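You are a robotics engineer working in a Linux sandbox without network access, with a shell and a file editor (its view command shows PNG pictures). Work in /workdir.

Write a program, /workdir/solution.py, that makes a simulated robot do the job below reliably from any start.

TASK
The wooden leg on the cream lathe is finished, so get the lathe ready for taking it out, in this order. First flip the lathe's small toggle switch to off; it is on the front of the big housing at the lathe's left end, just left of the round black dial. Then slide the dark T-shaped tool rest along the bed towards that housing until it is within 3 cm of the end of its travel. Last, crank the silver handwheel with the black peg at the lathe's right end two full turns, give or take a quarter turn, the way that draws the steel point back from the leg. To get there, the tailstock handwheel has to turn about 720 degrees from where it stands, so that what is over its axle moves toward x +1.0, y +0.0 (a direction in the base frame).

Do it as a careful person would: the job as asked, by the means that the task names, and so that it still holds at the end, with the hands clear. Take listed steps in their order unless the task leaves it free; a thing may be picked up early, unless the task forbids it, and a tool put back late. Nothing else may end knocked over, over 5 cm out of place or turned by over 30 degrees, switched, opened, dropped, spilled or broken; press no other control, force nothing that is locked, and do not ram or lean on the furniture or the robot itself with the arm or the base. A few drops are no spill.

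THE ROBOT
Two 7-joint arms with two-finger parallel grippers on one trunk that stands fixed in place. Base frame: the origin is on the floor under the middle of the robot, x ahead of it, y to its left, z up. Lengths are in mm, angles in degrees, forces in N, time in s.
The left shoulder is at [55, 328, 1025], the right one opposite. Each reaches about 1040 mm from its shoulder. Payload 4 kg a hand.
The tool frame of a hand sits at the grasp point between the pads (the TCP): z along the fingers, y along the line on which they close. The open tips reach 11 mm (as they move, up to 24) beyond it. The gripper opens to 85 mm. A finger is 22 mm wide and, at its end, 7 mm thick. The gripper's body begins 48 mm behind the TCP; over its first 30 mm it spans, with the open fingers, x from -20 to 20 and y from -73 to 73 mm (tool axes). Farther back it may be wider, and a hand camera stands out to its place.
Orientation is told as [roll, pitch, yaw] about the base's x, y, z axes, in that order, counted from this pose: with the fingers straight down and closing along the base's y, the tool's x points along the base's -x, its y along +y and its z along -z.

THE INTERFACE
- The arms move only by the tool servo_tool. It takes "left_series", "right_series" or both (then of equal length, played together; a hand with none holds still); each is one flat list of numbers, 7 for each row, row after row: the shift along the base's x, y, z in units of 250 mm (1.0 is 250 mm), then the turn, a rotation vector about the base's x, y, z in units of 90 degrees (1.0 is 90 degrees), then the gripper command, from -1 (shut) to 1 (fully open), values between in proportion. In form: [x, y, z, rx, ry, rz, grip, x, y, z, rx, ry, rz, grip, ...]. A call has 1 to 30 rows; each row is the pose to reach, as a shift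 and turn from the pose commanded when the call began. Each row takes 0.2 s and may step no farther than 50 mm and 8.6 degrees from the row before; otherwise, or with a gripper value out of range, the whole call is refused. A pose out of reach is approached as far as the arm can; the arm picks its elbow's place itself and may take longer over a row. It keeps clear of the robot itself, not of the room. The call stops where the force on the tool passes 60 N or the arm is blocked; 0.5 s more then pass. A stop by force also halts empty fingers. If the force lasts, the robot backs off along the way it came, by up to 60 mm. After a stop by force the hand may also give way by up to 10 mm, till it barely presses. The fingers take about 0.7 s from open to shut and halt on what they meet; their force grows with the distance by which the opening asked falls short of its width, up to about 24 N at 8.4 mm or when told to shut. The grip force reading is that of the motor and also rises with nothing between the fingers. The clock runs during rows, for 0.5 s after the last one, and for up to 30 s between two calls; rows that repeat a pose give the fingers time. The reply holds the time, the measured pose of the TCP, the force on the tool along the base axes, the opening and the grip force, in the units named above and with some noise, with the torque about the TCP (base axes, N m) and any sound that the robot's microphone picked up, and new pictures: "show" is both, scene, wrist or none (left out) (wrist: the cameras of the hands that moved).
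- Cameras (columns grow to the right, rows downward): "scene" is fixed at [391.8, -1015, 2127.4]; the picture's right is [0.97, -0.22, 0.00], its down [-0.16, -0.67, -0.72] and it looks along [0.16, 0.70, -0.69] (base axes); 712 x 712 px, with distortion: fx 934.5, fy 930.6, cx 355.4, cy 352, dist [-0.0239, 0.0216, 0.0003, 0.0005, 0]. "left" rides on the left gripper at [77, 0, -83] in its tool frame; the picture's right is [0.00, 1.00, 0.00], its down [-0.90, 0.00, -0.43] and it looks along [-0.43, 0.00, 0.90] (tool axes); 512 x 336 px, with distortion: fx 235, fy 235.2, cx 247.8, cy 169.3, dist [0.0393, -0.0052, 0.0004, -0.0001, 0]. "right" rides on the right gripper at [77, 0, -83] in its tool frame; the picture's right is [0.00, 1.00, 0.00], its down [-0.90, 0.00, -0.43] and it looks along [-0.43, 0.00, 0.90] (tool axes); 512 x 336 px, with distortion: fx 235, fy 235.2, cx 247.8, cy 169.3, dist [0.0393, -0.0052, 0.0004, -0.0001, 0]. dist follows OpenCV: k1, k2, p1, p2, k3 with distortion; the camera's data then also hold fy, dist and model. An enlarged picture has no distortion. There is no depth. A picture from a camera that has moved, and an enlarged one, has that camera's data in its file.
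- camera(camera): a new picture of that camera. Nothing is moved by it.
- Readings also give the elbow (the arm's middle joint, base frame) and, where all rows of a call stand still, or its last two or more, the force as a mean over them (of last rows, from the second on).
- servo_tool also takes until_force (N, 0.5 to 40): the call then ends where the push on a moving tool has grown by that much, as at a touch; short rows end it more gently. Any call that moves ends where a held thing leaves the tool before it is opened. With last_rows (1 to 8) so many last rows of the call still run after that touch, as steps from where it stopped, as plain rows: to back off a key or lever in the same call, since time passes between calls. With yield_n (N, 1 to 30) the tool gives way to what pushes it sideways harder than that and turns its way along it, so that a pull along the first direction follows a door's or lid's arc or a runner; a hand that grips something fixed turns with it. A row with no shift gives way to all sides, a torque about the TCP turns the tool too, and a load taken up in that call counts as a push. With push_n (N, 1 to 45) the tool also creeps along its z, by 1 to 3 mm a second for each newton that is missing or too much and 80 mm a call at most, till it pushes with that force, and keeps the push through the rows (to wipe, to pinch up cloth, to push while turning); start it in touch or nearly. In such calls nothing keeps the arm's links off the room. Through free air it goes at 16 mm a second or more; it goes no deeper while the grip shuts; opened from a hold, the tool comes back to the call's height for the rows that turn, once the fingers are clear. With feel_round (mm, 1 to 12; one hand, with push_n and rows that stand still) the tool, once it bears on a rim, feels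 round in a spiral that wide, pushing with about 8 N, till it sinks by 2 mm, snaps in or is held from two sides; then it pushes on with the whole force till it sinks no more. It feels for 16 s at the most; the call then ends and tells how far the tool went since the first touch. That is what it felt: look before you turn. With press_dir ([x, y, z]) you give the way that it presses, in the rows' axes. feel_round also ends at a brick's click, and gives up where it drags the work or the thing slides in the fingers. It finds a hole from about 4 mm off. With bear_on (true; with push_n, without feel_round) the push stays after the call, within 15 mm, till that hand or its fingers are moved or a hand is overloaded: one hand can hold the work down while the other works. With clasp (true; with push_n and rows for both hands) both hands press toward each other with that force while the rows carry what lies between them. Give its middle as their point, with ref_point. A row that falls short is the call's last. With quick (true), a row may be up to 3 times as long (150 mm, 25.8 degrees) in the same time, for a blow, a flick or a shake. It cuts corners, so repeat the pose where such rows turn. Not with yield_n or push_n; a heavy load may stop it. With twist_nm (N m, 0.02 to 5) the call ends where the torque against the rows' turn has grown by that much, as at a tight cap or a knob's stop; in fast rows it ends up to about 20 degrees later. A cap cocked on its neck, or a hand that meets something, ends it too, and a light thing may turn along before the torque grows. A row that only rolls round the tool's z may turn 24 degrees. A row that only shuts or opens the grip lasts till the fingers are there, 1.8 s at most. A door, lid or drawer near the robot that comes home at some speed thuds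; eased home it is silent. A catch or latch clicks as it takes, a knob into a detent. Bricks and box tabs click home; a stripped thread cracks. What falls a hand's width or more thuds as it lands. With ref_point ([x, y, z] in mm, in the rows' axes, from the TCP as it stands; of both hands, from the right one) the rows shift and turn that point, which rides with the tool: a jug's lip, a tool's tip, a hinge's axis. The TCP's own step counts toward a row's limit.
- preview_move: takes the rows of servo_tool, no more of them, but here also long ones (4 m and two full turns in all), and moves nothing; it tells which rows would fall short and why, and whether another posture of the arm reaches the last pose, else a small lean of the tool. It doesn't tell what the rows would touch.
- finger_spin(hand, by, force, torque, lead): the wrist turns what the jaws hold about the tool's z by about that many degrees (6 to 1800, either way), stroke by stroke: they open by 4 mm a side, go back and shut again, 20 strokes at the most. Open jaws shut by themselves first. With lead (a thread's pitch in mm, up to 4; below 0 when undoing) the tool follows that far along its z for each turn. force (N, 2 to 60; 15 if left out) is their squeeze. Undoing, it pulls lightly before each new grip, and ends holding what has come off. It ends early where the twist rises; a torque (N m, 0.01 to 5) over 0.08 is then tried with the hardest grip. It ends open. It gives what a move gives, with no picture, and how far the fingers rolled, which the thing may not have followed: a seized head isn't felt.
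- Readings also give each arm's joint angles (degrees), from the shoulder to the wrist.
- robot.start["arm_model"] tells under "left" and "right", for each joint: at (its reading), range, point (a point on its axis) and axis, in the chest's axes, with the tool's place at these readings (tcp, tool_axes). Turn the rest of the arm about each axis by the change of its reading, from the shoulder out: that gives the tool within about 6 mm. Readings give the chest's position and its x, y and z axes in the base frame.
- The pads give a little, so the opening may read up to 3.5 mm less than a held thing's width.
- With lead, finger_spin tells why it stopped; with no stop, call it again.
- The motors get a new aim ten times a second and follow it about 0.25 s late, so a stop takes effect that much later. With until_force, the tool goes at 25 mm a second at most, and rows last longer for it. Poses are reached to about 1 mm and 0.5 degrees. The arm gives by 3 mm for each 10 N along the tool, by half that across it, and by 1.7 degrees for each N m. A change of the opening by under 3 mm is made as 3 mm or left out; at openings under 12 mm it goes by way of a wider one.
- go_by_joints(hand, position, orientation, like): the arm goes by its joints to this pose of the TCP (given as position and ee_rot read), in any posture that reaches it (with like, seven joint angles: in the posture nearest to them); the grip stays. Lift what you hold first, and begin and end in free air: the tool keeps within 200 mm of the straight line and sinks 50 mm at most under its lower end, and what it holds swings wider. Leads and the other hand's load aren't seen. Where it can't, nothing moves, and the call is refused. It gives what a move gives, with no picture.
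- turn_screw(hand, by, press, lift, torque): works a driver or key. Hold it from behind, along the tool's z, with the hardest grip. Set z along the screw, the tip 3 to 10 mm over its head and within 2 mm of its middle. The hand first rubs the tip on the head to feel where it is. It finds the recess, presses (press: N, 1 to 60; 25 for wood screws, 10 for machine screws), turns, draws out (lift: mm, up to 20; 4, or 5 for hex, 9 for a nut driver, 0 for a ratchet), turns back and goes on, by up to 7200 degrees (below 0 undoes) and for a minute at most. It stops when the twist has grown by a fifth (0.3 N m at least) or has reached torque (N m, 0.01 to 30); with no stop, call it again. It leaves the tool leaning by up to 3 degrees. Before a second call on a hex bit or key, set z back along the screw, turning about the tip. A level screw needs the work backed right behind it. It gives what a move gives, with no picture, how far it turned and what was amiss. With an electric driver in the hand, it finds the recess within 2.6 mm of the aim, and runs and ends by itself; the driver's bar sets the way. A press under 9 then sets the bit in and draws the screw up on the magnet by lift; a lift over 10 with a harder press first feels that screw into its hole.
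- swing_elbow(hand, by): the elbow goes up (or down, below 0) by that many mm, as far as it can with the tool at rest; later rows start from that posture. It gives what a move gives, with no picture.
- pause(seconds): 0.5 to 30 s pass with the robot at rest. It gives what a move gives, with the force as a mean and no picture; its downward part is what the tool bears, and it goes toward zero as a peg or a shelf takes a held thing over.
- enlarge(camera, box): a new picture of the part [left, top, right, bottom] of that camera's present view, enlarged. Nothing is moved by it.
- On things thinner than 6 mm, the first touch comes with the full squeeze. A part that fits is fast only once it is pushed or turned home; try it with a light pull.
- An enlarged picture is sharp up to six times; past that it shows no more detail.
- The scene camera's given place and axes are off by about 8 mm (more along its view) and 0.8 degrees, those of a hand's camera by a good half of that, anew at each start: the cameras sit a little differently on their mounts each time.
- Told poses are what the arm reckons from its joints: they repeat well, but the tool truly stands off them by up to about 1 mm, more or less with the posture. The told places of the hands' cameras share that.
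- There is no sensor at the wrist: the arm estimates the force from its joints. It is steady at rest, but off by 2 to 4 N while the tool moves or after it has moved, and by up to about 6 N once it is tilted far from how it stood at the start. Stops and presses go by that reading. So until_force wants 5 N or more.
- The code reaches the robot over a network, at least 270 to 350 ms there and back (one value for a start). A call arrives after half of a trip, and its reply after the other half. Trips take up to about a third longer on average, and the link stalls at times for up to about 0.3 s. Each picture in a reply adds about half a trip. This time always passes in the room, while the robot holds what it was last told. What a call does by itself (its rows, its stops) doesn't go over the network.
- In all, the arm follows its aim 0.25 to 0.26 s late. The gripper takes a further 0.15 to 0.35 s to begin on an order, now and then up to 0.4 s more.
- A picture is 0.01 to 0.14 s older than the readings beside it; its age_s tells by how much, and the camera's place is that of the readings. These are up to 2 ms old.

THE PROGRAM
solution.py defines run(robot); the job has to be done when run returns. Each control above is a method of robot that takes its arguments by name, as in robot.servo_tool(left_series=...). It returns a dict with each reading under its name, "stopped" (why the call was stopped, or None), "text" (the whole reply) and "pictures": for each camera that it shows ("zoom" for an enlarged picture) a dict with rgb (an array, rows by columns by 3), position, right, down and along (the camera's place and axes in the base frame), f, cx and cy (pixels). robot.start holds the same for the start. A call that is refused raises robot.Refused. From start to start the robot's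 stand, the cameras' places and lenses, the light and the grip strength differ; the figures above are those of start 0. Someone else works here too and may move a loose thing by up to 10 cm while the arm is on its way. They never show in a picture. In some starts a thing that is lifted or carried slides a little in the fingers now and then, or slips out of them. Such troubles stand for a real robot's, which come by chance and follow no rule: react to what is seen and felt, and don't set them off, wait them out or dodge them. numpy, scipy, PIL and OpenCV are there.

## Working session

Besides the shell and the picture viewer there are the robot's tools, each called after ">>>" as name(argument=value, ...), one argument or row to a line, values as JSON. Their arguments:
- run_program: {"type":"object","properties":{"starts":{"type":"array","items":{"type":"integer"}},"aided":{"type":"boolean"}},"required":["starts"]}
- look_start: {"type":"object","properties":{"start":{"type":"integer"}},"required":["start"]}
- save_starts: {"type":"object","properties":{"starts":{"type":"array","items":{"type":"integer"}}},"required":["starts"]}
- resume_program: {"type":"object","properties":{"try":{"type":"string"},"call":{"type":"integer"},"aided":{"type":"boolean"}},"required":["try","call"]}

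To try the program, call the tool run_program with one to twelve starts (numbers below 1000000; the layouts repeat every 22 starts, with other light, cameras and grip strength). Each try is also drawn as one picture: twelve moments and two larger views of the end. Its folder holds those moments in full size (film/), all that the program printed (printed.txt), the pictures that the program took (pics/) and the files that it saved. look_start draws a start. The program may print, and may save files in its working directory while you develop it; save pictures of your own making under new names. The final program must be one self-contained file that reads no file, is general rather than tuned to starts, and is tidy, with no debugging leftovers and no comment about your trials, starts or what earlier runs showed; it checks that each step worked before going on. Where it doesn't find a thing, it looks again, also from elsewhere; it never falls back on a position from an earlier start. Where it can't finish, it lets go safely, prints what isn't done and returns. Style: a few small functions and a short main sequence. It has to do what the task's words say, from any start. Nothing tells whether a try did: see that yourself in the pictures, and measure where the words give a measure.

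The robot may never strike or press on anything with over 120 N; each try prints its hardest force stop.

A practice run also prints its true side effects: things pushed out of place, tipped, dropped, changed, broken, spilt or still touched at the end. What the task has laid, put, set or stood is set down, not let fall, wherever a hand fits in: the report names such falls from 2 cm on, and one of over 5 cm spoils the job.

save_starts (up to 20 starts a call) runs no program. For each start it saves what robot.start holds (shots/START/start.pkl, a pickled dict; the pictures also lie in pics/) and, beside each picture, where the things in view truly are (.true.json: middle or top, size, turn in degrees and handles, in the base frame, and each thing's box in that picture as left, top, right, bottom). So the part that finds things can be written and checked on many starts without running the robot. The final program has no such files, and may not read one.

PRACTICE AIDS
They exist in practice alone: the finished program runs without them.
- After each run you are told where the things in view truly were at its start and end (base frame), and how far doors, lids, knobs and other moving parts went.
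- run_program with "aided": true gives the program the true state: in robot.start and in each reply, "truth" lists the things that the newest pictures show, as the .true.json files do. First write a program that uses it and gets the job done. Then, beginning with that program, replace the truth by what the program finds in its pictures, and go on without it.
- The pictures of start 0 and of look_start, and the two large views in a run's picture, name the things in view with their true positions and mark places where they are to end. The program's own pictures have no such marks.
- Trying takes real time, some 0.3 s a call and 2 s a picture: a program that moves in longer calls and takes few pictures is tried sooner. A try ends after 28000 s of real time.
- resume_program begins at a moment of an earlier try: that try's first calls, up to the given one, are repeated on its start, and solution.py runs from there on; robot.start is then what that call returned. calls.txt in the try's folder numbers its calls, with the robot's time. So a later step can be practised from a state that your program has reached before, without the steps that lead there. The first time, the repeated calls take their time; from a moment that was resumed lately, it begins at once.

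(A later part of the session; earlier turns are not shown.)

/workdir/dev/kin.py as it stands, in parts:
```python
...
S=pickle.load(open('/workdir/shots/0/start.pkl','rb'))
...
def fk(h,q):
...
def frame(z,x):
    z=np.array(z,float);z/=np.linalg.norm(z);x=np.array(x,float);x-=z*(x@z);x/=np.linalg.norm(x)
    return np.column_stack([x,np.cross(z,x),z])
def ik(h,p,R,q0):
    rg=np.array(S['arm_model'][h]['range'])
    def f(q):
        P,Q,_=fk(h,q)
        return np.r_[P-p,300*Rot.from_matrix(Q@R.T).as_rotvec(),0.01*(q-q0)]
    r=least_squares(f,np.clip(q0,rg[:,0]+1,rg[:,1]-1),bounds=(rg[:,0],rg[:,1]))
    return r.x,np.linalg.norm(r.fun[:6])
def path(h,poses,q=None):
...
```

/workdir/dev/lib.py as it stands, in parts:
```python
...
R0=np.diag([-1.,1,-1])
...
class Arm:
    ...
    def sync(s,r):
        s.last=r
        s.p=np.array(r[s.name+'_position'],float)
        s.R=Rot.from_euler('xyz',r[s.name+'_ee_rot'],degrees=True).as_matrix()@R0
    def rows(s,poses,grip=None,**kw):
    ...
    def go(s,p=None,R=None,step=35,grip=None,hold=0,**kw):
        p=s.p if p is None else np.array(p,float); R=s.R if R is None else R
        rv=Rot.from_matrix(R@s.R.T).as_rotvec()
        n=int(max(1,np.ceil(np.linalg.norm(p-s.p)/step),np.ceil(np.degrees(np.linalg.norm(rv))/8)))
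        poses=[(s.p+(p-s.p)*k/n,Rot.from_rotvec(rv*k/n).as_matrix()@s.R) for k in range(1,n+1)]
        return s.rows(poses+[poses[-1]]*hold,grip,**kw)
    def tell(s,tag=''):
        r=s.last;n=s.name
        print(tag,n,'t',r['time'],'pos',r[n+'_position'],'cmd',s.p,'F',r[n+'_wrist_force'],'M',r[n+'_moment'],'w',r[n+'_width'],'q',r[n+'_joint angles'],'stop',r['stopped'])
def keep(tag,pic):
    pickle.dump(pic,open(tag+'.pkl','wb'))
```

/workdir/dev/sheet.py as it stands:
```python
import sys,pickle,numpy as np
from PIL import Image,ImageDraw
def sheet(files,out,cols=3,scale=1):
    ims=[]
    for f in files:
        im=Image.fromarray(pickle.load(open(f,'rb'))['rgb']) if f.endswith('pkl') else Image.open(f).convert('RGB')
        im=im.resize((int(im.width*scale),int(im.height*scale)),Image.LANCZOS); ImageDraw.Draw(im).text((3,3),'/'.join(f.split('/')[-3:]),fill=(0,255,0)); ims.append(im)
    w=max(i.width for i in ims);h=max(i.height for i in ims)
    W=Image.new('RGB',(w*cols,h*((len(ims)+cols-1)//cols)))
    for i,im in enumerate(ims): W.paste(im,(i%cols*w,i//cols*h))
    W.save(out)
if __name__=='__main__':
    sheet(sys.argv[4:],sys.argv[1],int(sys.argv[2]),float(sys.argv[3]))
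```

```bash
cd /workdir/dev; cat > post2.py <<'EOF'
from kin import *
d=np.radians
def fw(pitch,yaw=0): return np.array([np.cos(d(pitch))*np.cos(d(yaw)),np.cos(d(pitch))*np.sin(d(yaw)),-np.sin(d(pitch))])
UP=[0,0,1]
like=np.array([-70,30,-60,135,10,-30,20.])
for h,p,q0 in [('left',[500,430,1120],S['arm_model']['left']['at']),('left',[500,430,1120],[-83.7, 5.3, -34.3, 86.7, 3.0, 89.0, -130.4]),('right',[500,-430,1120],S['arm_model']['right']['at'])]:
    q,e=ik(h,np.array(p,float),frame(fw(20),UP),like); print(h,q,e)
    for s in np.linspace(0,1,9):
        P,R,pts=fk(h,np.array(q0)*(1-s)+q*s); print('   ',P,'z',np.round(R[:,2],2),'elbow',pts[3],'wrist',pts[5])
    if h=='left':
        path(h,[([560,460,1030],frame(fw(20),UP)),([640,460,1020],frame(fw(15),UP)),([560,460,1030],frame(fw(20),UP)),([520,100,1100],frame(fw(20,-20),UP)),([580,-80,1010],frame(fw(20,-20),UP)),([665,-100,975],frame(fw(20,-20),UP)),([665,300,975],frame(fw(20,-20),UP))],q)
    else:
        path(h,[([560,-550,1080],frame(fw(10,20),UP)),([620,-540,1080],frame(fw(10,20),[0,-1,0])),([750,-490,1082],frame(fw(10,20),[0,-1,0])),([782,-490,1050],frame(fw(10,20),[0,-1,0])),([718,-390,1050],frame(fw(10,20),[0,-1,0]))],q)
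EOF
python3 post2.py
```

```text
left [-72.6  -7.1 -33.6 139.2  65.5 -42.6 -47.1] 0.01026169976415716
    [ 373.3  336.1 1129.6] z [ 0. -0. -1.] elbow [ 100.2  181.6 1416.6] wrist [ 373.1  336.3 1439.1]
    [ 384.1  432.5 1120.3] z [ 0.1  0.2 -1. ] elbow [  85.9  190.4 1421. ] wrist [ 351.9  358.2 1419. ]
    [ 391.3  518.6 1126.7] z [ 0.2  0.5 -0.9] elbow [  73.3  200.6 1425. ] wrist [ 331.1  378.4 1396. ]
    [ 403.   583.6 1142. ] z [ 0.3  0.6 -0.7] elbow [  62.4  212.  1428.8] wrist [ 310.5  396.2 1370.3]
    [ 423.9  619.6 1157.3] z [ 0.4  0.7 -0.6] elbow [  53.3  224.4 1432.1] wrist [ 290.3  410.8 1342.6]
    [ 453.1  622.  1164.2] z [ 0.6  0.7 -0.5] elbow [  46.3  237.6 1435.1] wrist [ 270.2  421.8 1313.4]
    [ 483.4  589.  1158.2] z [ 0.8  0.5 -0.4] elbow [  41.2  251.3 1437.7] wrist [ 250.1  428.8 1283.7]
    [ 503.1  522.6 1140.8] z [ 0.9  0.3 -0.4] elbow [  38.2  265.2 1440. ] wrist [ 229.9  431.6 1254.2]
    [ 500.  430. 1120.] z [ 0.9  0.  -0.3] elbow [  37.3  279.2 1441.9] wrist [ 209.2  430.1 1226. ]
left [560, 460, 1030] q [-57.8  20.8 -31.8 139.2  31.1 -44.9  -2.3] err 0.0 worst 0.0 elbow [ 132.6  457.1 1419.3] wrist [ 269.2  460.2 1136. ]
left [640, 460, 1020] q [-46.7  32.1 -28.8 130.4  21.2 -50.4   6.9] err 0.0 worst 0.0 elbow [ 207.3  495.1 1382.7] wrist [ 341.1  460.2 1100.2]
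left [560, 460, 1030] q [-57.7  20.8 -31.7 139.2  31.1 -44.9  -2.3] err 0.0 worst 0.0 elbow [ 132.8  456.9 1419.3] wrist [ 269.2  460.2 1136. ]
left [520, 100, 1100] q [-11.2   6.6 -48.9 135.1 -33.3 -34.7  27.1] err 0.0 worst 0.0 elbow [ 101.3  345.9 1443.3] wrist [ 246.8  199.7 1205.9]
left [580, -80, 1010] q [ 23.2  40.2 -41.3 113.6 -48.4 -61.6  44.7] err 0.0 worst 0.0 elbow [ 309.3  230.8 1348.9] wrist [ 306.8   19.6 1115.8]
left [665, -100, 975] q [ 21.3  49.4 -37.7 100.7 -42.1 -55.   48. ] err 0.0 worst 0.0 elbow [ 357.8  221.2 1301.4] wrist [ 391.8   -0.4 1080.8]
left [665, 300, 975] q [-45.1  44.4 -47.5 125.4  17.8 -38.7  25. ] err 0.0 worst 0.0 elbow [ 259.9  541.3 1328.8] wrist [ 391.8  399.7 1080.9]
left [-72.6  -7.1 -33.6 139.2  65.5 -42.6 -47.1] 0.01026169976415716
    [ 266.5  600.  1129. ] z [-0. -0. -1.] elbow [  57.4  365.8 1444. ] wrist [ 266.7  600.4 1438.5]
    [ 278.2  656.3 1109.8] z [ 0.   0.2 -1. ] elbow [  56.8  354.6 1444.8] wrist [ 271.   582.2 1410.2]
    [ 298.7  701.9 1106.8] z [ 0.1  0.5 -0.9] elbow [  55.6  343.5 1445.3] wrist [ 272.1  562.6 1381.9]
    [ 331.8  728.1 1114.5] z [ 0.2  0.6 -0.8] elbow [  53.8  332.4 1445.5] wrist [ 269.7  542.  1353.9]
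    [ 376.5  727.7 1125.8] z [ 0.4  0.7 -0.7] elbow [  51.6  321.5 1445.4] wrist [ 264.   520.5 1326.3]
    [ 426.3  696.  1134. ] z [ 0.6  0.6 -0.5] elbow [  48.8  310.7 1445. ] wrist [ 255.1  498.3 1299.5]
    [ 471.   632.4 1135.1] z [ 0.7  0.5 -0.5] elbow [  45.5  300.  1444.2] wrist [ 242.8  475.7 1273.7]
    [ 498.9  540.8 1129.1] z [ 0.9  0.3 -0.4] elbow [  41.6  289.5 1443.2] wrist [ 227.5  452.9 1249.2]
    [ 500.  430. 1120.] z [ 0.9  0.  -0.3] elbow [  37.3  279.2 1441.9] wrist [ 209.2  430.1 1226. ]
left [560, 460, 1030] q [-57.8  20.8 -31.8 139.2  31.1 -44.9  -2.3] err 0.0 worst 0.0 elbow [ 132.6  457.1 1419.3] wrist [ 269.2  460.2 1136. ]
left [640, 460, 1020] q [-46.7  32.1 -28.8 130.4  21.2 -50.4   6.9] err 0.0 worst 0.0 elbow [ 207.3  495.1 1382.7] wrist [ 341.1  460.2 1100.2]
left [560, 460, 1030] q [-57.7  20.8 -31.7 139.2  31.1 -44.9  -2.3] err 0.0 worst 0.0 elbow [ 132.8  456.9 1419.3] wrist [ 269.2  460.2 1136. ]
left [520, 100, 1100] q [-11.2   6.6 -48.9 135.1 -33.3 -34.7  27.1] err 0.0 worst 0.0 elbow [ 101.3  345.9 1443.3] wrist [ 246.8  199.7 1205.9]
left [580, -80, 1010] q [ 23.2  40.2 -41.3 113.6 -48.4 -61.6  44.7] err 0.0 worst 0.0 elbow [ 309.3  230.8 1348.9] wrist [ 306.8   19.6 1115.8]
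left [665, -100, 975] q [ 21.3  49.4 -37.7 100.7 -42.1 -55.   48. ] err 0.0 worst 0.0 elbow [ 357.8  221.2 1301.4] wrist [ 391.8   -0.4 1080.8]
left [665, 300, 975] q [-45.1  44.4 -47.5 125.4  17.8 -38.7  25. ] err 0.0 worst 0.0 elbow [ 259.9  541.3 1328.8] wrist [ 391.8  399.7 1080.9]
right [-72.6  -7.  -33.7 139.3  65.4 -42.6 -47. ] 0.010265467135775143
    [ 373.5 -335.5 1129. ] z [-0. -0. -1.] elbow [ 117.6 -513.9 1399. ] wrist [ 373.6 -335.6 1438.5]
    [ 423.5 -372.3 1146.6] z [ 0.3 -0.  -0.9] elbow [  45.  -505.3 1407.1] wrist [ 323.2 -362.3 1439.2]
    [ 461.9 -411.6 1178.5] z [ 0.6 -0.1 -0.8] elbow [ -12.6 -471.5 1414.4] wrist [ 284.3 -368.7 1428.4]
    [ 487.8 -442.1 1209.8] z [ 0.7 -0.2 -0.6] elbow [ -47.8 -422.6 1420.9] wrist [ 261.3 -366.4 1406.7]
    [ 505.7 -459.3 1225.7] z [ 0.8 -0.3 -0.5] elbow [ -58.5 -369.8 1426.6] wrist [ 251.9 -365.9 1376.2]
    [ 518.4 -464.9 1217.9] z [ 0.9 -0.3 -0.4] elbow [ -47.7 -323.8 1431.5] wrist [ 248.9 -373.6 1339.6]
    [ 523.6 -462.2 1188.5] z [ 0.9 -0.2 -0.4] elbow [ -22.1 -291.9 1435.7] wrist [ 244.1 -390.  1300.2]
    [ 517.5 -451.1 1149.8] z [ 0.9 -0.1 -0.4] elbow [   9.2 -277.5 1439.2] wrist [ 231.6 -410.9 1261.4]
    [ 500. -430. 1120.] z [ 0.9 -0.  -0.3] elbow [  37.4 -279.4 1442. ] wrist [ 209.2 -430.1 1226. ]
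right [560, -550, 1080] q [-76.3  32.8 -27.3 114.6  89.8 -60.3 -34.9] err 0.0 worst 0.0 elbow [ 107.6 -550.7 1380. ] wrist [ 273.6 -654.3 1133.8]
right [620, -540, 1080] q [ -70.1   36.2  -30.6  109.1   85.7  -53.  -129.1] err 0.0 worst 0.0 elbow [ 137.8 -563.5 1366.2] wrist [ 333.7 -644.4 1133.9]
right [750, -490, 1082] q [ -53.5   42.8  -32.5   95.8   77.2  -39.6 -129.3] err 0.0 worst 0.0 elbow [ 223.4 -561.5 1336. ] wrist [ 463.7 -594.4 1135.9]
right [782, -490, 1050] q [ -50.    48.4  -31.7   91.3   75.6  -38.5 -126.2] err 0.0 worst 0.0 elbow [ 256.  -573.7 1306.4] wrist [ 495.7 -594.4 1103.9]
right [718, -390, 1050] q [ -45.5   39.4  -31.2  112.4   51.6  -44.1 -105. ] err 0.0 worst 0.0 elbow [ 240.9 -523.1 1352.1] wrist [ 431.7 -494.4 1103.8]
```

```bash
cd /workdir/dev; cat >> lib.py <<'EOF'
LIKE=[-70,30,-60,135,10,-30,20]
def joints(a,p,R,like=LIKE):
    r=a.robot.go_by_joints(hand=a.name,position=[float(v) for v in p],orientation=[float(v) for v in Rot.from_matrix(R@R0.T).as_euler('xyz',degrees=True)],like=like)
    a.sync(r); return r
def tr(r,name):
    t=r.get('truth'); t=t['things'] if isinstance(t,dict) else t
    for x in t or []:
        if x['name']==name: return x
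def extra(r):
    return [l for l in r['text'].split('\n') if not l.startswith(('left_','right_','time','chest'))]
def snap(a,tag):
    r=a.robot.camera(camera=a.name); p=r['pictures'][a.name]; p['truth']=r.get('truth'); p['tcp']=a.p; p['R']=a.R; keep(tag,p); return r
EOF
cat > explore2.py <<'EOF'
def run(robot):
    L,Rr=Arm(robot,'left'),Arm(robot,'right')
    sw=np.array(tr(robot.start,'lathe switch')['pivot']); post=np.array(tr(robot.start,'tool rest')['handles'][0]); 
    hub=np.array(tr(robot.start,'tailstock handwheel')['pivot'])
    joints(L,[500,430,1120],frame(fw(20),UP)); L.tell(); snap(L,'L1')
    joints(Rr,[500,-430,1120],frame(fw(20),UP)); Rr.tell(); snap(Rr,'R1')
    L.go(sw+[-70,70,-30],frame(fw(0,-30),UP)); L.tell(); snap(L,'L2')
    R=frame(fw(10),UP)
    L.go(sw+[-80,0,35],R,grip=-1,hold=3); L.tell(); snap(L,'L3')
    tip=sw+[-13,0,36]
    L.go(tip-23*R[:,2],step=10,hold=2); L.tell(); snap(L,'L4')
    for k in range(12):
        r=L.go(L.p+[0,0,-3],hold=2,show='wrist'); print(L.p,r['left_position'],r['left_wrist_force'],tr(r,'lathe switch')['now'],extra(r))
        if r['left_wrist_force'][2]>8: break
    L.go(L.p+[0,0,8]); L.go(L.p+[-50,0,0]); 
    L.go(sw+[-70,70,-30],frame(fw(0,-30),UP),grip=1); L.tell(); snap(L,'L5')
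    L.go([540,400,1060],frame(fw(20,-20),UP))
    L.go([520,100,1100],frame(fw(20,-20),UP)); L.tell(); snap(L,'L6')
    R=frame(fw(15,-15),UP)
    L.go(post-100*R[:,2]+[0,0,-10],R); L.tell(); snap(L,'L7')
    L.go(post+[0,0,-10],step=15); L.tell(); snap(L,'L8')
    L.go(grip=-1,hold=5); L.tell()
    for k in range(3):
        L.go(L.p+[0,20,0],step=5); L.tell()
    for k in range(6):
        r=L.go(L.p+[0,50,0],step=5,until_force=20); L.tell(); print(extra(r))
        if r['stopped']: break
    snap(L,'L9')
    L.go(grip=1,hold=4); L.go(L.p-100*R[:,2]); L.tell(); snap(L,'L10')
    Rr.go(hub+[-170,-90,10],frame(fw(10,20),UP)); Rr.tell(); snap(Rr,'R2')
    R=frame(fw(0,20),[0,-1,0])
    Rr.go(hub+[-130,-80,32],R); Rr.tell(); snap(Rr,'R3')
    Rr.go(hub+[-60,-120,0],frame(fw(0,40),[0,-1,0])); Rr.tell(); snap(Rr,'R4')
    Rr.go(hub+[-80,-70,32],R,grip=0); Rr.tell(); snap(Rr,'R5')
    Rr.go(hub+[-3,-42,32],R,step=10,until_force=8); Rr.tell(); snap(Rr,'R6')
    Rr.go(grip=-1,hold=5); Rr.tell(); snap(Rr,'R7')
    p0=Rr.p.copy()
    for k in range(1,25):
        poses=[(p0+32*np.array([np.sin(a),0,np.cos(a)-1]),R) for a in np.radians(np.linspace(30*k-20,30*k,3))]
        r=Rr.rows(poses,show='wrist'); print(30*k,np.array(r['right_position'])-Rr.p,r['right_wrist_force'],r['right_moment'],r['right_width'],r['right_gripper_force'],tr(r,'tailstock handwheel')['now'],r['stopped'])
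        if r['stopped']: break
    Rr.go(grip=0,hold=3); Rr.go(Rr.p-100*R[:,2]); snap(Rr,'R8')
EOF
cat lib.py explore2.py > ../solution.py
```

```text
(no output)
```

>>> run_program(
  starts=[0],
  aided=true,
)

```text
start 0: the program ran to its end; ended at 168 s after 86 calls; force stops 0; side effects: none; picture: runs/006_start0/film.png
truly, at the start (base frame, mm): lathe switch middle [643.0, 460.0, 1009.0], turned to 50.0 degrees (shut 0.0, open 50.0); tool rest middle [702.0, -100.0, 950.0], slid to 0.0 (shut 0.0, open 300.0); tailstock handwheel middle [750.0, -454.0, 1052.0], turned to -0.0 degrees (shut -1080.0, open 60.0); lathe speed dial middle [654.0, 390.0, 1000.0], turned to 0.0 degrees (shut 0.0, open 180.0); tailstock centre middle [750.0, -305.0, 1050.0], slid to -0.0 (shut -9.0, open 0.0)
truly, at the end (base frame, mm): lathe switch middle [643.0, 460.0, 991.0], turned to -0.0 degrees (shut 0.0, open 50.0); tool rest middle [702.0, 200.0, 950.0], slid to 300.0 (shut 0.0, open 300.0); tailstock handwheel middle [750.0, -454.0, 1052.0], turned to -715.4 degrees (shut -1080.0, open 60.0); lathe speed dial middle [654.0, 390.0, 1000.0], turned to 0.0 degrees (shut 0.0, open 180.0); tailstock centre middle [750.0, -310.0, 1050.0], slid to -6.0 (shut -9.0, open 0.0); turned leg middle [750.0, 30.0, 1050.0], turned to 173554.3 degrees (shut 0.0, open 360.0)
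truly, parts that move: lathe switch turns from 0 (shut) to 50 (open) degrees: 50 at the start, -0 to 50 on the way, -0 at the end; tool rest slides from 0 (shut) to 300 (open) mm: 0 at the start, 0 to 300 on the way, 300 at the end; tailstock handwheel turns from -1080 (shut) to 60 (open) degrees: -0 at the start, -715.4 to -0 on the way, -715.4 at the end; lathe speed dial turns from 0 (shut) to 180 (open) degrees: 0 at the start, 0 to 0 on the way, 0 at the end; tailstock centre slides from -9 (shut) to 0 (open) mm: -0 at the start, -6 to -0 on the way, -6 at the end; turned leg turns from 0 (shut) to 360 (open) degrees: 128314 at the start, 128314 to 173554 on the way, 173554 at the end
 0.02] w 85.3 q [-77.2, 91.5, -94.8, 72.7, 6.7, 44.8, -5.9] stop None
 right t 112.8 pos [669.9, -519.3, 1082.4] cmd [ 670. -520. 1082.] F [0.6, 1.3, -2.9] M [0.33, -0.25, -0.25] w 42.5 q [-84.4, 83.3, -91.3, 106.9, 5.1, -2.6, -11.7] stop None
 right t 117.7 pos [747.4, -491.7, 1082.3] cmd [ 747. -492. 1082.] F [0.7, 0.2, -2.1] M [0.32, -0.14, -0.2] w 42.5 q [-72.8, 82.9, -89.8, 98.0, 4.8, -5.2, -11.7] stop None
 right t 121.0 pos [747.1, -491.6, 1082.1] cmd [ 747. -492. 1082.] F [0.5, 0.2, -2.2] M [0.33, -0.14, -0.19] w 14.4 q [-72.8, 83.0, -89.8, 98.0, 4.8, -5.2, -11.7] stop None
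30 [-2.6  0.2  2.4] [-4.9, 0.6, -1.8] [0.66, -0.27, -0.22] 15.5 23.5 -20.2 None
60 [0.2 0.2 6.4] [2.4, 1.6, 5.1] [0.45, -0.23, -0.2] 14.4 23.6 -45.4 None
90 [2.8 0.3 2.4] [8.1, 0.2, -0.6] [0.11, -0.17, -0.2] 14.8 24.1 -86.0 None
120 [1.9 0.5 4.1] [5.0, 0.5, 1.8] [0.42, -0.15, -0.2] 15.5 23.6 -111.6 None
150 [3.6 0.4 3.8] [8.6, 0.6, 0.5] [0.37, -0.13, -0.2] 14.8 23.8 -138.4 None
180 [1.3 0.5 0.6] [4.6, 1.0, -2.4] [0.35, -0.13, -0.18] 15.5 23.8 -168.2 None
210 [ 3.   0.6 -3.6] [7.5, 2.1, -2.9] [0.38, -0.08, -0.3] 15.1 24.0 -190.5 None
240 [-4.3  0.4 -6.2] [-8.3, 0.1, -9.3] [0.22, -0.01, -0.12] 14.8 23.6 -225.4 None
270 [-5.5  0.2  0.8] [-12.5, 0.4, -4.0] [0.51, -0.26, -0.18] 14.4 23.9 -271.2 None
300 [-2.2  0.2  1.1] [-3.4, -0.9, -3.0] [0.37, -0.19, -0.01] 15.1 23.3 -302.3 None
330 [-2.8  0.2 -1.6] [-6.2, 0.7, -7.8] [0.28, -0.2, -0.21] 15.1 24.1 -324.6 None
360 [-0.5  0.   0. ] [-2.0, 0.1, -5.4] [0.39, -0.42, -0.2] 14.8 23.2 -355.4 None
390 [-2.3  0.   3. ] [-6.3, 0.5, -2.5] [0.35, -0.15, -0.1] 15.1 23.6 -376.3 None
420 [1.5 0.1 7.4] [3.6, 0.2, 3.6] [0.32, -0.08, -0.13] 14.4 24.4 -403.4 None
450 [4.5 0.  5.5] [10.2, -0.3, 0.4] [0.5, -0.14, -0.22] 15.1 23.8 -440.5 None
480 [2.8 0.2 4.3] [6.7, 1.7, 0.4] [0.35, -0.15, -0.41] 15.5 24.0 -471.3 None
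510 [3.8 0.1 3.6] [10.7, 0.6, 1.2] [0.39, 0.18, -0.28] 14.8 23.8 -498.6 None
540 [1.5 0.1 0.8] [4.8, -1.2, -2.8] [0.36, -0.14, 0.03] 15.5 24.0 -528.1 None
570 [ 3.   0.1 -3.6] [7.9, 0.7, -3.5] [0.37, 0.05, -0.22] 15.1 24.2 -549.5 None
600 [-4.5  0.1 -6. ] [-10.8, -0.3, -12.1] [0.38, 0.0, -0.19] 14.8 23.6 -585.9 None
630 [-6.   0.   0.7] [-13.0, -1.7, -4.7] [0.37, -0.07, 0.0] 14.4 23.6 -631.2 None
660 [-1.5  0.3  1.9] [-1.8, -0.6, -3.0] [0.33, -0.22, -0.17] 15.1 23.6 -664.2 None
690 [-2.7  0.  -1.2] [-5.5, -0.1, -4.8] [0.31, -0.21, -0.32] 15.1 23.5 -686.0 None
720 [-0.7  0.2 -0.2] [-1.3, -0.1, -2.3] [0.27, -0.09, -0.18] 14.8 23.7 -715.1 None
```

```bash
cd /workdir/runs/006_start0; head -48 printed.txt | cut -c1-330; python3 ../../dev/sheet.py /workdir/pics/a.png 4 0.98 L1.pkl L2.pkl L3.pkl L4.pkl L5.pkl L6.pkl L7.pkl L8.pkl L10.pkl R1.pkl R2.pkl R3.pkl R4.pkl R5.pkl R6.pkl R7.pkl
```

```text
 left t 8.0 pos [500.1, 430.4, 1120.1] cmd [ 500.1  430.4 1120.1] F [-1.4, 0.7, -0.7] M [0.24, -0.38, -0.07] w 85.3 q [-130.3, 18.6, -110.0, 138.6, 34.7, -19.9, -9.9] stop None
 right t 20.0 pos [500.2, -430.4, 1119.7] cmd [ 500.2 -430.4 1119.7] F [-0.1, 0.5, -3.5] M [0.2, -0.36, -0.19] w 85.3 q [-129.7, 18.9, -109.7, 138.6, 34.0, -19.8, -8.9] stop None
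 left t 23.7 pos [590.9, 529.2, 969.5] cmd [591. 530. 970.] F [-0.8, 2.1, -0.6] M [0.23, -0.42, -0.08] w 85.3 q [-87.7, 74.3, -57.1, 105.6, 113.0, -40.0, -25.1] stop None
 left t 28.0 pos [581.1, 459.5, 1034.6] cmd [ 581.  460. 1035.] F [-1.0, 0.5, -0.5] M [0.05, -0.32, -0.02] w 0.0 q [-69.9, 42.0, -54.8, 140.7, 16.2, -57.8, 29.4] stop None
 left t 30.9 pos [625.7, 459.9, 1040.0] cmd [ 625.3  460.  1040. ] F [-3.2, 0.7, -3.2] M [0.1, -0.89, -0.18] w 0.0 q [-64.6, 42.4, -53.8, 133.6, 13.0, -53.7, 29.0] stop None
[ 625.3  460.  1037. ] [625.5, 459.7, 1037.0] [-1.0, 2.0, -0.8] 50.0 ["left joints allow a turn about the tool's z of: [270.0, -340.0]"]
[ 625.3  460.  1034. ] [625.5, 459.9, 1034.0] [-1.0, -0.2, -0.8] 50.0 ["left joints allow a turn about the tool's z of: [270.0, -340.0]"]
[ 625.3  460.  1031. ] [625.6, 459.9, 1031.2] [-0.7, 1.3, -2.1] 50.0 ["left joints allow a turn about the tool's z of: [270.0, -340.0]"]
[ 625.3  460.  1028. ] [625.2, 459.2, 1028.1] [-1.3, 0.7, 0.0] 45.0 ["left joints allow a turn about the tool's z of: [270.0, -340.0]"]
[ 625.3  460.  1025. ] [625.3, 458.9, 1025.0] [-2.1, 0.2, -0.9] 39.1 ["left joints allow a turn about the tool's z of: [270.0, -330.0]"]
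[ 625.3  460.  1022. ] [625.6, 458.9, 1022.0] [-1.1, -0.4, -0.3] 34.1 ["left joints allow a turn about the tool's z of: [270.0, -330.0]"]
[ 625.3  460.  1019. ] [625.1, 459.0, 1018.8] [-0.7, 0.0, -0.5] 26.8 ["left joints allow a turn about the tool's z of: [280.0, -330.0]"]
[ 625.3  460.  1016. ] [625.3, 459.6, 1015.6] [-2.1, 0.3, -1.5] 0.1 ["left joints allow a turn about the tool's z of: [280.0, -330.0]", 'heard: click']
[ 625.3  460.  1013. ] [625.4, 459.5, 1012.6] [-1.8, 0.8, -1.2] 0.1 ["left joints allow a turn about the tool's z of: [280.0, -330.0]"]
[ 625.3  460.  1010. ] [625.4, 459.7, 1012.2] [-2.1, 0.3, 3.2] -0.0 ["left joints allow a turn about the tool's z of: [280.0, -330.0]"]
[ 625.3  460.  1007. ] [624.9, 460.0, 1011.7] [-3.3, 0.2, 6.6] -0.0 ["left joints allow a turn about the tool's z of: [280.0, -320.0]"]
[ 625.3  460.  1004. ] [624.8, 459.9, 1011.6] [-5.6, 0.3, 10.7] -0.0 ["left joints allow a turn about the tool's z of: [280.0, -320.0]"]
 left t 57.3 pos [590.6, 529.6, 970.3] cmd [591. 530. 970.] F [-1.1, 1.2, -2.8] M [-0.01, -0.57, 0.11] w 85.0 q [-87.8, 73.9, -56.9, 106.1, 112.1, -39.9, -24.4] stop None
 left t 63.1 pos [520.2, 99.8, 1099.7] cmd [ 520.  100. 1100.] F [-0.7, 1.2, -0.6] M [0.18, -0.38, -0.1] w 85.0 q [-9.1, 6.6, -47.0, 135.2, -33.4, -35.0, 27.1] stop None
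 left t 66.7 pos [572.3, -75.6, 996.4] cmd [571.7 -75.  995.9] F [-1.5, 0.6, -0.2] M [0.22, -0.4, 0.02] w 85.0 q [29.4, 45.2, -38.8, 114.9, -47.8, -75.4, 38.6] stop None
 left t 70.5 pos [664.5, -100.3, 970.1] cmd [ 665. -100.  970.] F [-1.1, 1.0, 0.5] M [0.16, -0.31, -0.08] w 85.0 q [26.0, 53.1, -35.7, 100.2, -41.4, -66.2, 43.8] stop None
 left t 74.1 pos [664.6, -100.3, 970.0] cmd [ 665. -100.  970.] F [-0.9, 0.5, 0.5] M [-0.04, -0.27, -0.07] w 21.2 q [26.1, 53.1, -35.8, 100.1, -41.5, -66.3, 43.8] stop None
 left t 75.8 pos [664.3, -87.6, 970.3] cmd [665. -80. 970.] F [5.6, -11.7, -1.7] M [0.14, -0.45, 0.04] w 21.2 q [24.6, 52.3, -35.5, 102.4, -39.8, -66.1, 42.0] stop None
SHORT ['time: 77.5', 'left_position: [664.4, -68.5, 970.3]', 'left_ee_rot: [-0.3, 75.3, 164.4]']
 left t 77.5 pos [664.4, -68.5, 970.3] cmd [664.4 -68.5 970.3] F [5.6, -11.0, -1.7] M [-0.01, -0.76, -0.02] w 21.2 q [22.6, 51.2, -35.1, 105.3, -37.9, -66.1, 40.1] stop None
 left t 79.2 pos [664.4, -48.7, 970.2] cmd [664.4 -48.5 970.3] F [5.4, -11.0, -1.9] M [0.0, -0.43, -0.12] w 21.2 q [20.0, 50.6, -35.8, 108.1, -35.8, -66.6, 38.9] stop None
 left t 82.0 pos [664.3, 0.7, 970.1] cmd [664.4   1.5 970.3] F [4.8, -11.6, 1.1] M [0.18, -0.24, 0.07] w 21.2 q [14.5, 48.2, -34.9, 114.6, -30.4, -66.4, 34.4] stop None
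["left joints allow a turn about the tool's z of: [340.0, -320.0]"]
 left t 85.0 pos [664.4, 50.1, 970.5] cmd [664.4  51.5 970.3] F [3.5, -10.8, 0.1] M [0.31, -0.13, -0.04] w 21.2 q [7.8, 46.6, -34.9, 120.0, -24.3, -66.3, 31.2] stop None
["left joints allow a turn about the tool's z of: [330.0, -320.0]"]
 left t 87.9 pos [664.2, 99.8, 970.5] cmd [664.4 101.5 970.3] F [2.9, -11.6, -0.3] M [0.36, -0.35, 0.1] w 21.2 q [0.5, 45.3, -34.8, 124.5, -17.3, -65.8, 28.5] stop None
["left joints allow a turn about the tool's z of: [330.0, -320.0]"]
 left t 90.8 pos [663.9, 149.3, 970.5] cmd [664.4 151.5 970.3] F [3.5, -13.2, -2.1] M [0.08, -0.52, 0.14] w 21.2 q [-6.8, 44.1, -33.5, 127.9, -9.2, -64.6, 25.3] stop None
["left joints allow a turn about the tool's z of: [320.0, -320.0]"]
 left t 93.8 pos [663.9, 199.1, 970.7] cmd [664.4 201.5 970.3] F [1.6, -10.0, -0.2] M [0.15, -0.43, -0.1] w 21.2 q [-15.4, 43.6, -33.4, 130.0, -0.6, -62.7, 23.3] stop None
["left joints allow a turn about the tool's z of: [320.0, -320.0]"]
SHORT ['time: 95.7', 'left_position: [663.6, 199.8, 970.6]', 'left_ee_rot: [0.0, 75.3, 163.9]']
 left t 95.7 pos [663.6, 199.8, 970.6] cmd [663.6 199.8 970.6] F [-2.9, -0.5, -0.4] M [0.27, -0.71, 0.01] w 21.2 q [-15.7, 43.5, -33.0, 130.0, 0.4, -62.4, 22.8] stop stopped in row 5 (left hand): the force on the tool changed by as much as was asked; the commanded pose now lies on the row's line, as far along as the tool got
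["left joints allow a turn about the tool's z of: [320.0, -320.0]", "stopped in row 5 (left hand): the force on the tool changed by as much as was asked; the commanded pose now lies on the row's line, as far along as the tool got"]
SHORT ['time: 100.8', 'left_position: [579.5, 223.4, 994.3]', 'left_ee_rot: [-1.3, 75.2, 163.6]']
 left t 100.8 pos [579.5, 223.4, 994.3] cmd [579.5 223.4 994.3] F [-0.7, 0.2, -0.3] M [0.2, -0.31, -0.01] w 85.3 q [-27.9, 42.3, -49.3, 144.9, -5.9, -71.9, 32.4] stop None
 right t 103.7 pos [580.4, -539.1, 1060.0] cmd [ 580. -540. 1060.] F [1.0, 0.5, -3.0] M [0.31, -0.21, -0.15] w 85.3 q [-97.5, 79.3, -94.6, 114.1, 61.3, 10.3, 17.4] stop None
 right t 107.6 pos [620.2, -529.4, 1082.3] cmd [ 620. -530. 1082.] F [2.0, 1.4, -2.7] M [0.42, -0.24, -0.24] w 85.3 q [-91.7, 83.6, -92.3, 112.1, 18.1, -0.4, -24.7] stop None
 right t 110.0 pos [690.2, -569.6, 1050.6] cmd [ 690. -570. 1050.] F [1.1, -0.2, -5.6] M [0.83, -0.38, 0.02] w 85.3 q [-77.2, 91.5, -94.8, 72.7, 6.7, 44.8, -5.9] stop None
 right t 112.8 pos [669.9, -519.3, 1082.4] cmd [ 670. -520. 1082.] F [0.6, 1.3, -2.9] M [0.33, -0.25, -0.25] w 42.5 q [-84.4, 83.3, -91.3, 106.9, 5.1, -2.6, -11.7] stop None
 right t 117.7 pos [747.4, -491.7, 1082.3] cmd [ 747. -492. 1082.] F [0.7, 0.2, -2.1] M [0.32, -0.14, -0.2] w 42.5 q [-72.8, 82.9, -89.8, 98.0, 4.8, -5.2, -11.7] stop None
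 right t 121.0 pos [747.1, -491.6, 1082.1] cmd [ 747. -492. 1082.] F [0.5, 0.2, -2.2] M [0.33, -0.14, -0.19] w 14.4 q [-72.8, 83.0, -89.8, 98.0, 4.8, -5.2, -11.7] stop None
30 [-2.6  0.2  2.4] [-4.9, 0.6, -1.8] [0.66, -0.27, -0.22] 15.5 23.5 -20.2 None
```

View /workdir/pics/a.png

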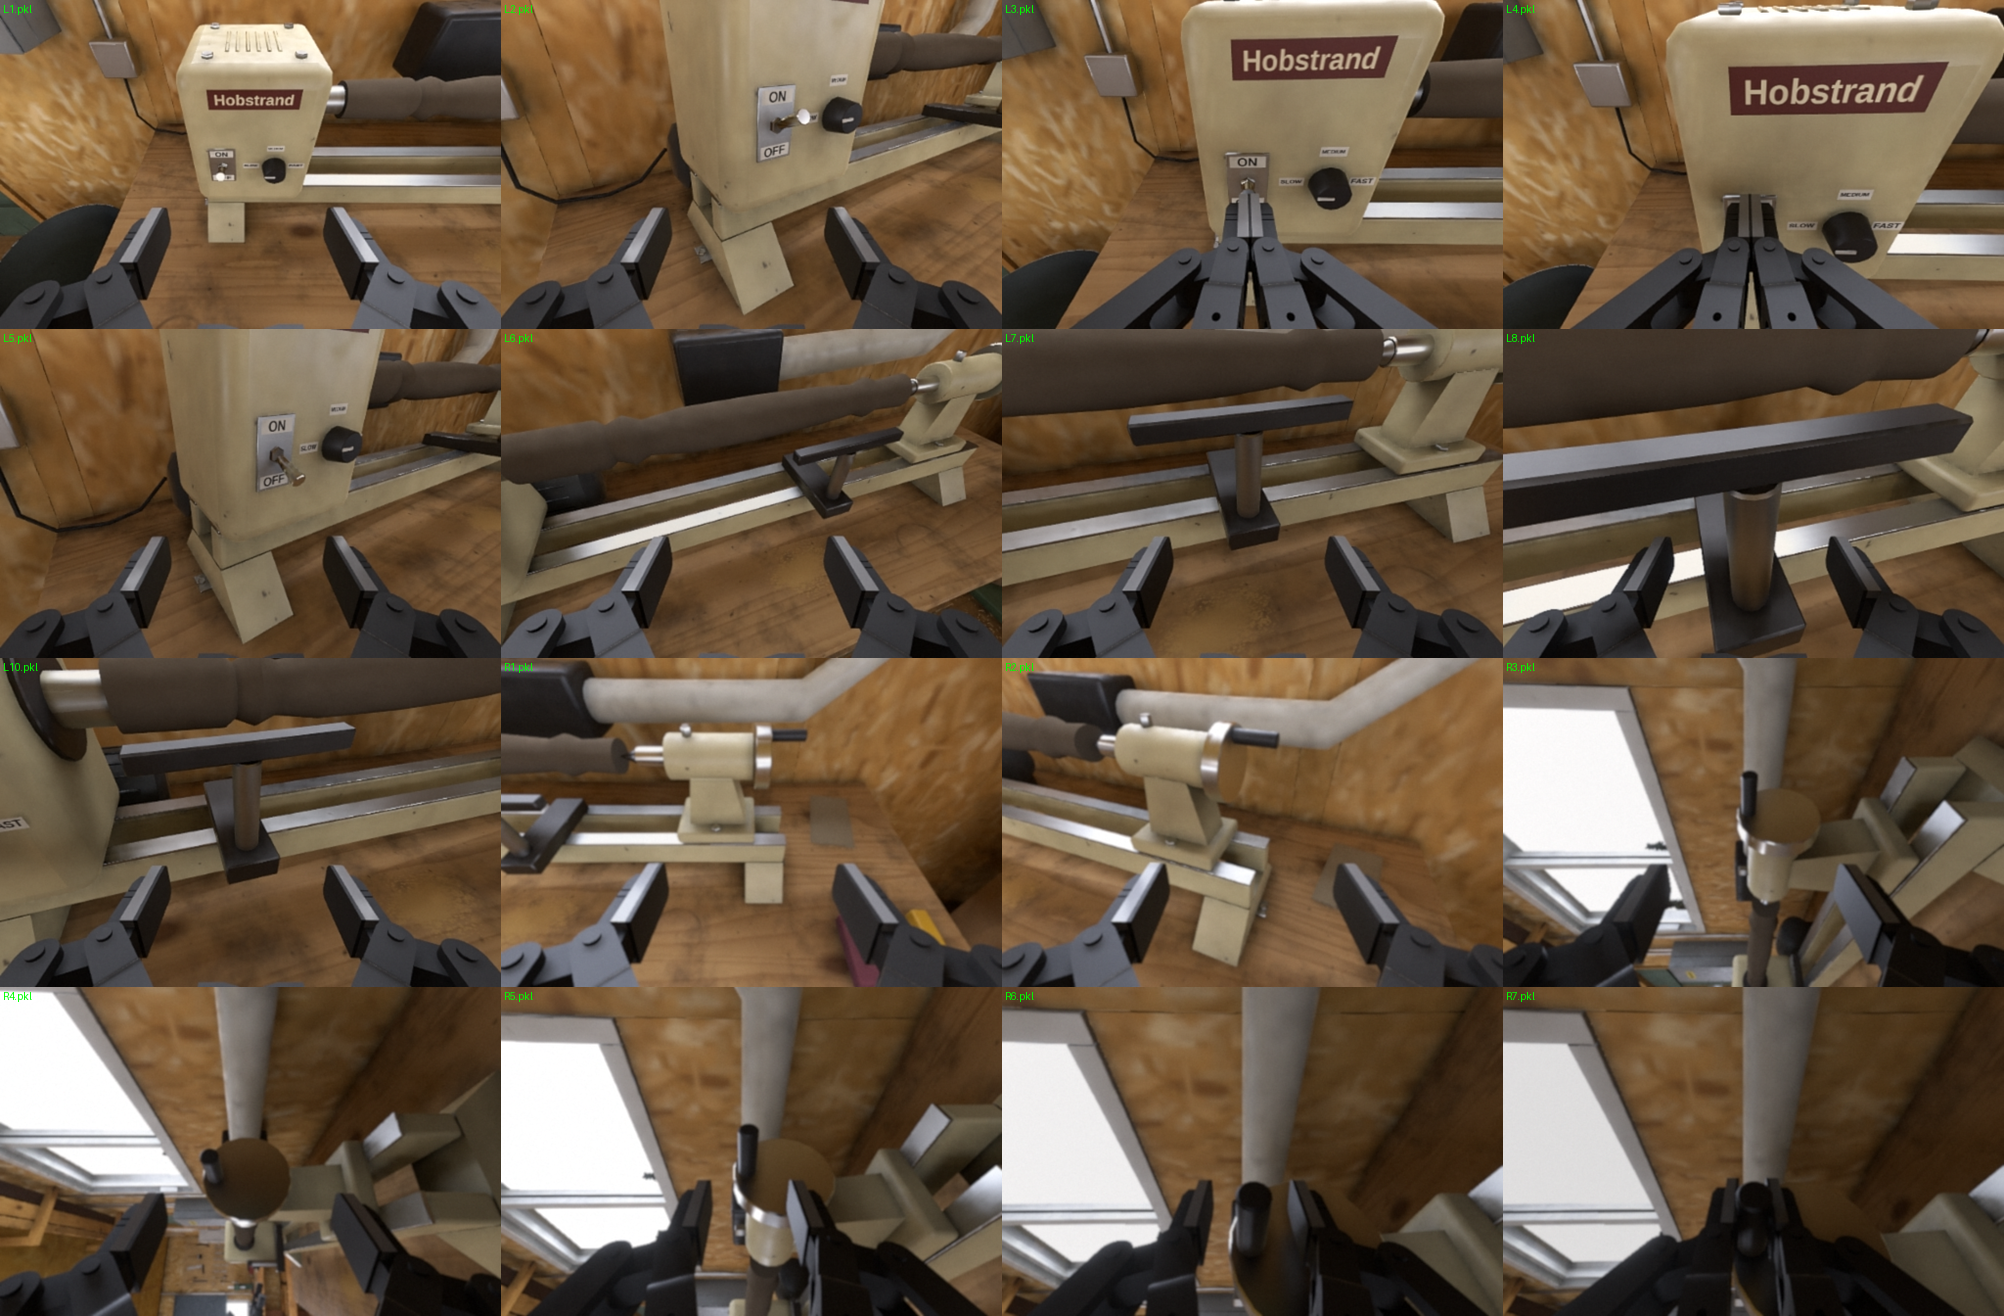

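```bash
cd /workdir/dev; sed -i "s/>8:/>25:/" lib.py; cat > explore3.py <<'EOF'
CAM=np.array([77,0,-83.])
def view(a,tag,target,el,az,d,R,zoom):
    cam=target-d*fw(el,az)
    a.go(cam-R@CAM,R,step=45); 
    if np.linalg.norm(cam-R@CAM-a.last[a.name+'_position'])>3: a.tell('short '+tag); a.sync(a.last)
    if zoom:
        t=a.R.T@(target-a.p)-CAM
        dep=t@[-.43,0,.903]; u=247.8+235*t[1]/dep; v=169.3+235*(t@[-.903,0,-.43])/dep
        w,h=256/zoom,168/zoom; u=np.clip(u,w,512-w); v=np.clip(v,h,336-h)
        r=a.robot.enlarge(camera=a.name,box=[int(u-w),int(v-h),int(u+w),int(v+h)]); p=r['pictures']['zoom']
    else:
        r=a.robot.camera(camera=a.name); p=r['pictures'][a.name]
    p['tcp']=a.p; p['R']=a.R; keep(tag,p)
def run(robot):
    rng=np.random.default_rng(); j=lambda: rng.uniform(-6,6,3)
    L,Rr=Arm(robot,'left'),Arm(robot,'right')
    sw=np.array(tr(robot.start,'lathe switch')['pivot']); post=sw+[4,-560,-20]; hub=sw+[89,-910,50]
    keep('truth',dict(sw=sw,post=post,hub=hub))
    R=frame(fw(25),UP)
    joints(L,[490,430,1170],R); L.tell()
    T=np.array([700,430,1030.])
    view(L,'dial_c0',T,48,0,370,R,0); view(L,'dial_c1',T,32,0,290,R,0)
    R=frame(fw(15),UP); T=sw+[0,-15,0]+j()
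    view(L,'sw_f0',T,35,0,175,R,2); view(L,'sw_f1',T,28,-42,225,R,2)
    L.go(sw+[-80,0,40],R,grip=-.9,hold=3)
    L.go(sw+[-13,0,36]-23*R[:,2],step=15)
    r=L.go(L.p+[0,0,-40],step=4,until_force=7); L.tell('flip'); print(extra(r)[1:])
    L.go(L.p+[0,0,6]); L.go(L.p+[-50,0,10])
    L.grip=1
    view(L,'sw_a1',T,28,-42,225,R,2)
    R=frame(fw(25),UP); T=np.array([700,sw[1]-70-400,1030.])
    view(L,'bar_c1',T,32,0,290,R,0); view(L,'bar_c0',T,48,0,370,R,0)
    R=frame(fw(20),UP); T=post+[5,0,40]+j()
    view(L,'bar_f0',T,48,0,220,R,1.5); view(L,'bar_f1',T,25,0,200,R,1.5)
    L.go(post-100*R[:,2],R); L.go(post,step=15); L.go(grip=-1); L.tell('grip')
    for k in range(3):
        r=L.go(L.p+[0,150,0],step=5,until_force=25); L.tell('slide')
        if r['stopped']: break
    L.go(grip=1); L.go(L.p-90*R[:,2]); L.tell()
    T=T+[0,300,0]
    view(L,'bar_a1',T,25,0,200,R,1.5); view(L,'bar_a0',T,48,0,220,R,1.5); 
    R=frame(fw(25),UP)
    joints(Rr,[490,-430,1170],R); Rr.tell()
    T=np.array([700,-430,1030.])
    view(Rr,'peg_c0',T,48,0,370,R,0); view(Rr,'peg_c1',T,32,0,290,R,0)
    R=frame(fw(0,20),[0,-1,0]); T=hub+[0,-30,20]+j()
    view(Rr,'peg_f0',T,30,15,210,R,1.7); view(Rr,'peg_f1',T,0,15,190,R,1.7); view(Rr,'peg_f2',T,5,50,210,R,1.7); Rr.tell()
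EOF
cat lib.py explore3.py > ../solution.py
```

```text
(no output)
```

>>> run_program(
  starts=[1],
  aided=true,
)

```text
start 1: the program ran to its end; ended at 95 s after 47 calls; force stops 0; side effects: none; picture: runs/007_start1/film.png
truly, at the start (base frame, mm): lathe switch middle [643.0, 560.0, 1009.0], turned to 50.0 degrees (shut 0.0, open 50.0); tool rest middle [702.0, 0.0, 950.0], slid to 0.0 (shut 0.0, open 300.0); tailstock handwheel middle [750.0, -354.0, 1052.0], turned to -0.0 degrees (shut -1080.0, open 60.0); tailstock centre middle [750.0, -205.0, 1050.0], slid to -0.0 (shut -9.0, open 0.0); abrasive block middle [570.0, -520.0, 815.0], turned 0.0 degrees; lathe speed dial middle [654.0, 490.0, 1000.0], turned to 0.0 degrees (shut 0.0, open 180.0)
truly, at the end (base frame, mm): lathe switch middle [643.0, 560.0, 991.0], turned to -0.0 degrees (shut 0.0, open 50.0); tool rest middle [702.0, 300.0, 950.0], slid to 300.0 (shut 0.0, open 300.0); tailstock handwheel middle [750.0, -354.0, 1052.0], turned to -0.0 degrees (shut -1080.0, open 60.0); lathe speed dial middle [654.0, 490.0, 1000.0], turned to 0.0 degrees (shut 0.0, open 180.0); turned leg middle [750.0, 130.0, 1050.0], turned to 113014.3 degrees (shut 0.0, open 360.0); tailstock centre middle [750.0, -205.0, 1050.0], slid to -0.0 (shut -9.0, open 0.0); abrasive block middle [570.0, -520.0, 815.0], turned 0.0 degrees; wax stick middle [570.0, -630.0, 813.0], turned 0.0 degrees; waxing cloth middle [879.0, -555.0, 801.0], its own corners [[960.0, -616.0, 801.0], [960.0, -614.0, 803.0], [785.0, -581.0, 803.0], [784.0, -582.0, 801.0]], 58% lying open; lathe blast gate middle [926.0, -580.0, 1400.0], slid to 0.0 (shut 0.0, open 80.0)
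truly, parts that move: lathe switch turns from 0 (shut) to 50 (open) degrees: 50 at the start, -0 to 50 on the way, -0 at the end; tool rest slides from 0 (shut) to 300 (open) mm: 0 at the start, 0 to 300 on the way, 300 at the end; tailstock handwheel turns from -1080 (shut) to 60 (open) degrees: -0 at the start, -0 to -0 on the way, -0 at the end; tailstock centre slides from -9 (shut) to 0 (open) mm: -0 at the start, -0 to -0 on the way, -0 at the end; lathe speed dial turns from 0 (shut) to 180 (open) degrees: 0 at the start, 0 to 0 on the way, 0 at the end; turned leg turns from 0 (shut) to 360 (open) degrees: 64953.8 at the start, 64953.8 to 113014 on the way, 113014 at the end; lathe blast gate slides from 0 (shut) to 80 (open) mm: 0 at the start, 0 to 0 on the way, 0 at the end
9, 0.0, 7.0] M [0.26, 0.09, -0.17] w 0.0 q [-81.0, 51.4, -61.8, 122.5, 21.3, -31.8, 33.1] stop stopped in row 10 (left hand): the force on the tool changed by as much as was asked; the commanded pose now lies on the row's line, as far along as the tool got
['heard: click', "stopped in row 10 (left hand): the force on the tool changed by as much as was asked; the commanded pose now lies on the row's line, as far along as the tool got"]
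SHORT ['time: 32.0', 'left_position: [537.0, 405.7, 1040.4]', 'left_ee_rot: [0.9, 69.8, -179.1]']
short bar_c1 left t 32.0 pos [537.0, 405.7, 1040.4] cmd [ 537.   405.7 1040.4] F [-3.2, 1.6, 3.5] M [0.19, 0.47, -0.12] w 85.1 q [-79.4, 38.7, -83.2, 144.9, -19.1, -46.9, 49.1] stop None
grip left t 46.9 pos [664.6, 0.0, 978.8] cmd [665.   0. 980.] F [0.8, -1.1, 2.5] M [0.45, 0.65, 0.08] w 20.0 q [-111.9, -46.5, -141.5, 103.4, -58.5, -26.3, 13.8] stop None
slide left t 53.7 pos [664.8, 140.4, 978.9] cmd [665. 150. 980.] F [2.9, -11.1, 3.4] M [0.22, 0.14, -0.29] w 20.0 q [-132.4, -37.2, -151.3, 121.3, -23.2, -40.8, -6.6] stop None
slide left t 60.5 pos [664.7, 290.1, 978.9] cmd [665. 300. 980.] F [-0.2, -12.0, 4.4] M [0.41, 0.39, 0.04] w 20.0 q [-150.1, -36.2, -142.2, 129.9, 12.2, -52.8, -26.7] stop None
SHORT ['time: 63.1', 'left_position: [664.8, 299.8, 978.8]', 'left_ee_rot: [-0.1, 70.0, 177.4]']
slide left t 63.1 pos [664.8, 299.8, 978.8] cmd [664.8 299.8 978.8] F [-1.2, -1.3, 1.5] M [0.05, 0.62, 0.14] w 20.0 q [-150.5, -37.4, -138.1, 130.0, 18.7, -55.6, -31.1] stop stopped in row 9 (left hand): the force on the tool changed by as much as was asked; the commanded pose now lies on the row's line, as far along as the tool got
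 left t 67.4 pos [580.4, 300.9, 1009.3] cmd [ 580.2  299.8 1009.6] F [0.5, 0.9, 1.3] M [0.54, 0.16, -0.2] w 84.8 q [-146.8, -25.8, -134.8, 143.2, 19.7, -57.5, -24.4] stop None
SHORT ['time: 68.9', 'left_position: [569.4, 302.0, 1007.6]', 'left_ee_rot: [-0.3, 70.0, 177.7]']
short bar_a1 left t 68.9 pos [569.4, 302.0, 1007.6] cmd [ 569.4  302.  1007.6] F [-0.1, 2.0, 3.9] M [0.38, 0.49, -0.37] w 84.8 q [-137.4, -30.1, -121.4, 145.0, 23.9, -61.0, -32.4] stop None
 right t 82.9 pos [489.8, -430.1, 1170.4] cmd [ 489.8 -430.1 1170.4] F [-2.0, 0.4, 3.3] M [0.07, 0.56, -0.25] w 85.1 q [-140.2, 25.8, -128.9, 128.0, 10.9, 5.3, 10.4] stop None
 right t 94.6 pos [666.5, -441.4, 1092.2] cmd [ 666.2 -442.  1092.2] F [-1.9, -1.2, 0.8] M [-0.09, 0.33, -0.39] w 85.1 q [-79.2, 78.6, -89.8, 116.6, 6.7, -17.7, -17.6] stop None
```

```bash
cd /workdir/runs/007_start1; python3 ../../dev/sheet.py /workdir/pics/a.png 4 0.98 dial_c0.pkl dial_c1.pkl sw_f0.pkl sw_f1.pkl sw_a1.pkl bar_c0.pkl bar_f0.pkl bar_f1.pkl bar_a0.pkl bar_a1.pkl peg_c0.pkl peg_c1.pkl peg_f0.pkl peg_f1.pkl peg_f2.pkl; head -3 printed.txt | cut -c1-250
```

```text
 left t 8.2 pos [490.0, 429.8, 1170.2] cmd [ 490.   429.8 1170.2] F [-0.6, 1.3, 3.3] M [0.21, 0.46, -0.19] w 85.1 q [-140.8, 25.4, -129.0, 128.1, 5.9, 5.0, 15.3] stop None
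SHORT ['time: 23.6', 'left_position: [626.0, 558.8, 1014.1]', 'left_ee_rot: [-1.8, 75.2, 178.2]']
flip left t 23.6 pos [626.0, 558.8, 1014.1] cmd [ 626.   558.8 1014.1] F [-3.9, 0.0, 7.0] M [0.26, 0.09, -0.17] w 0.0 q [-81.0, 51.4, -61.8, 122.5, 21.3, -31.8, 33.1] stop stopped in row 10 (left hand): the force on the tool changed by as much as was
```

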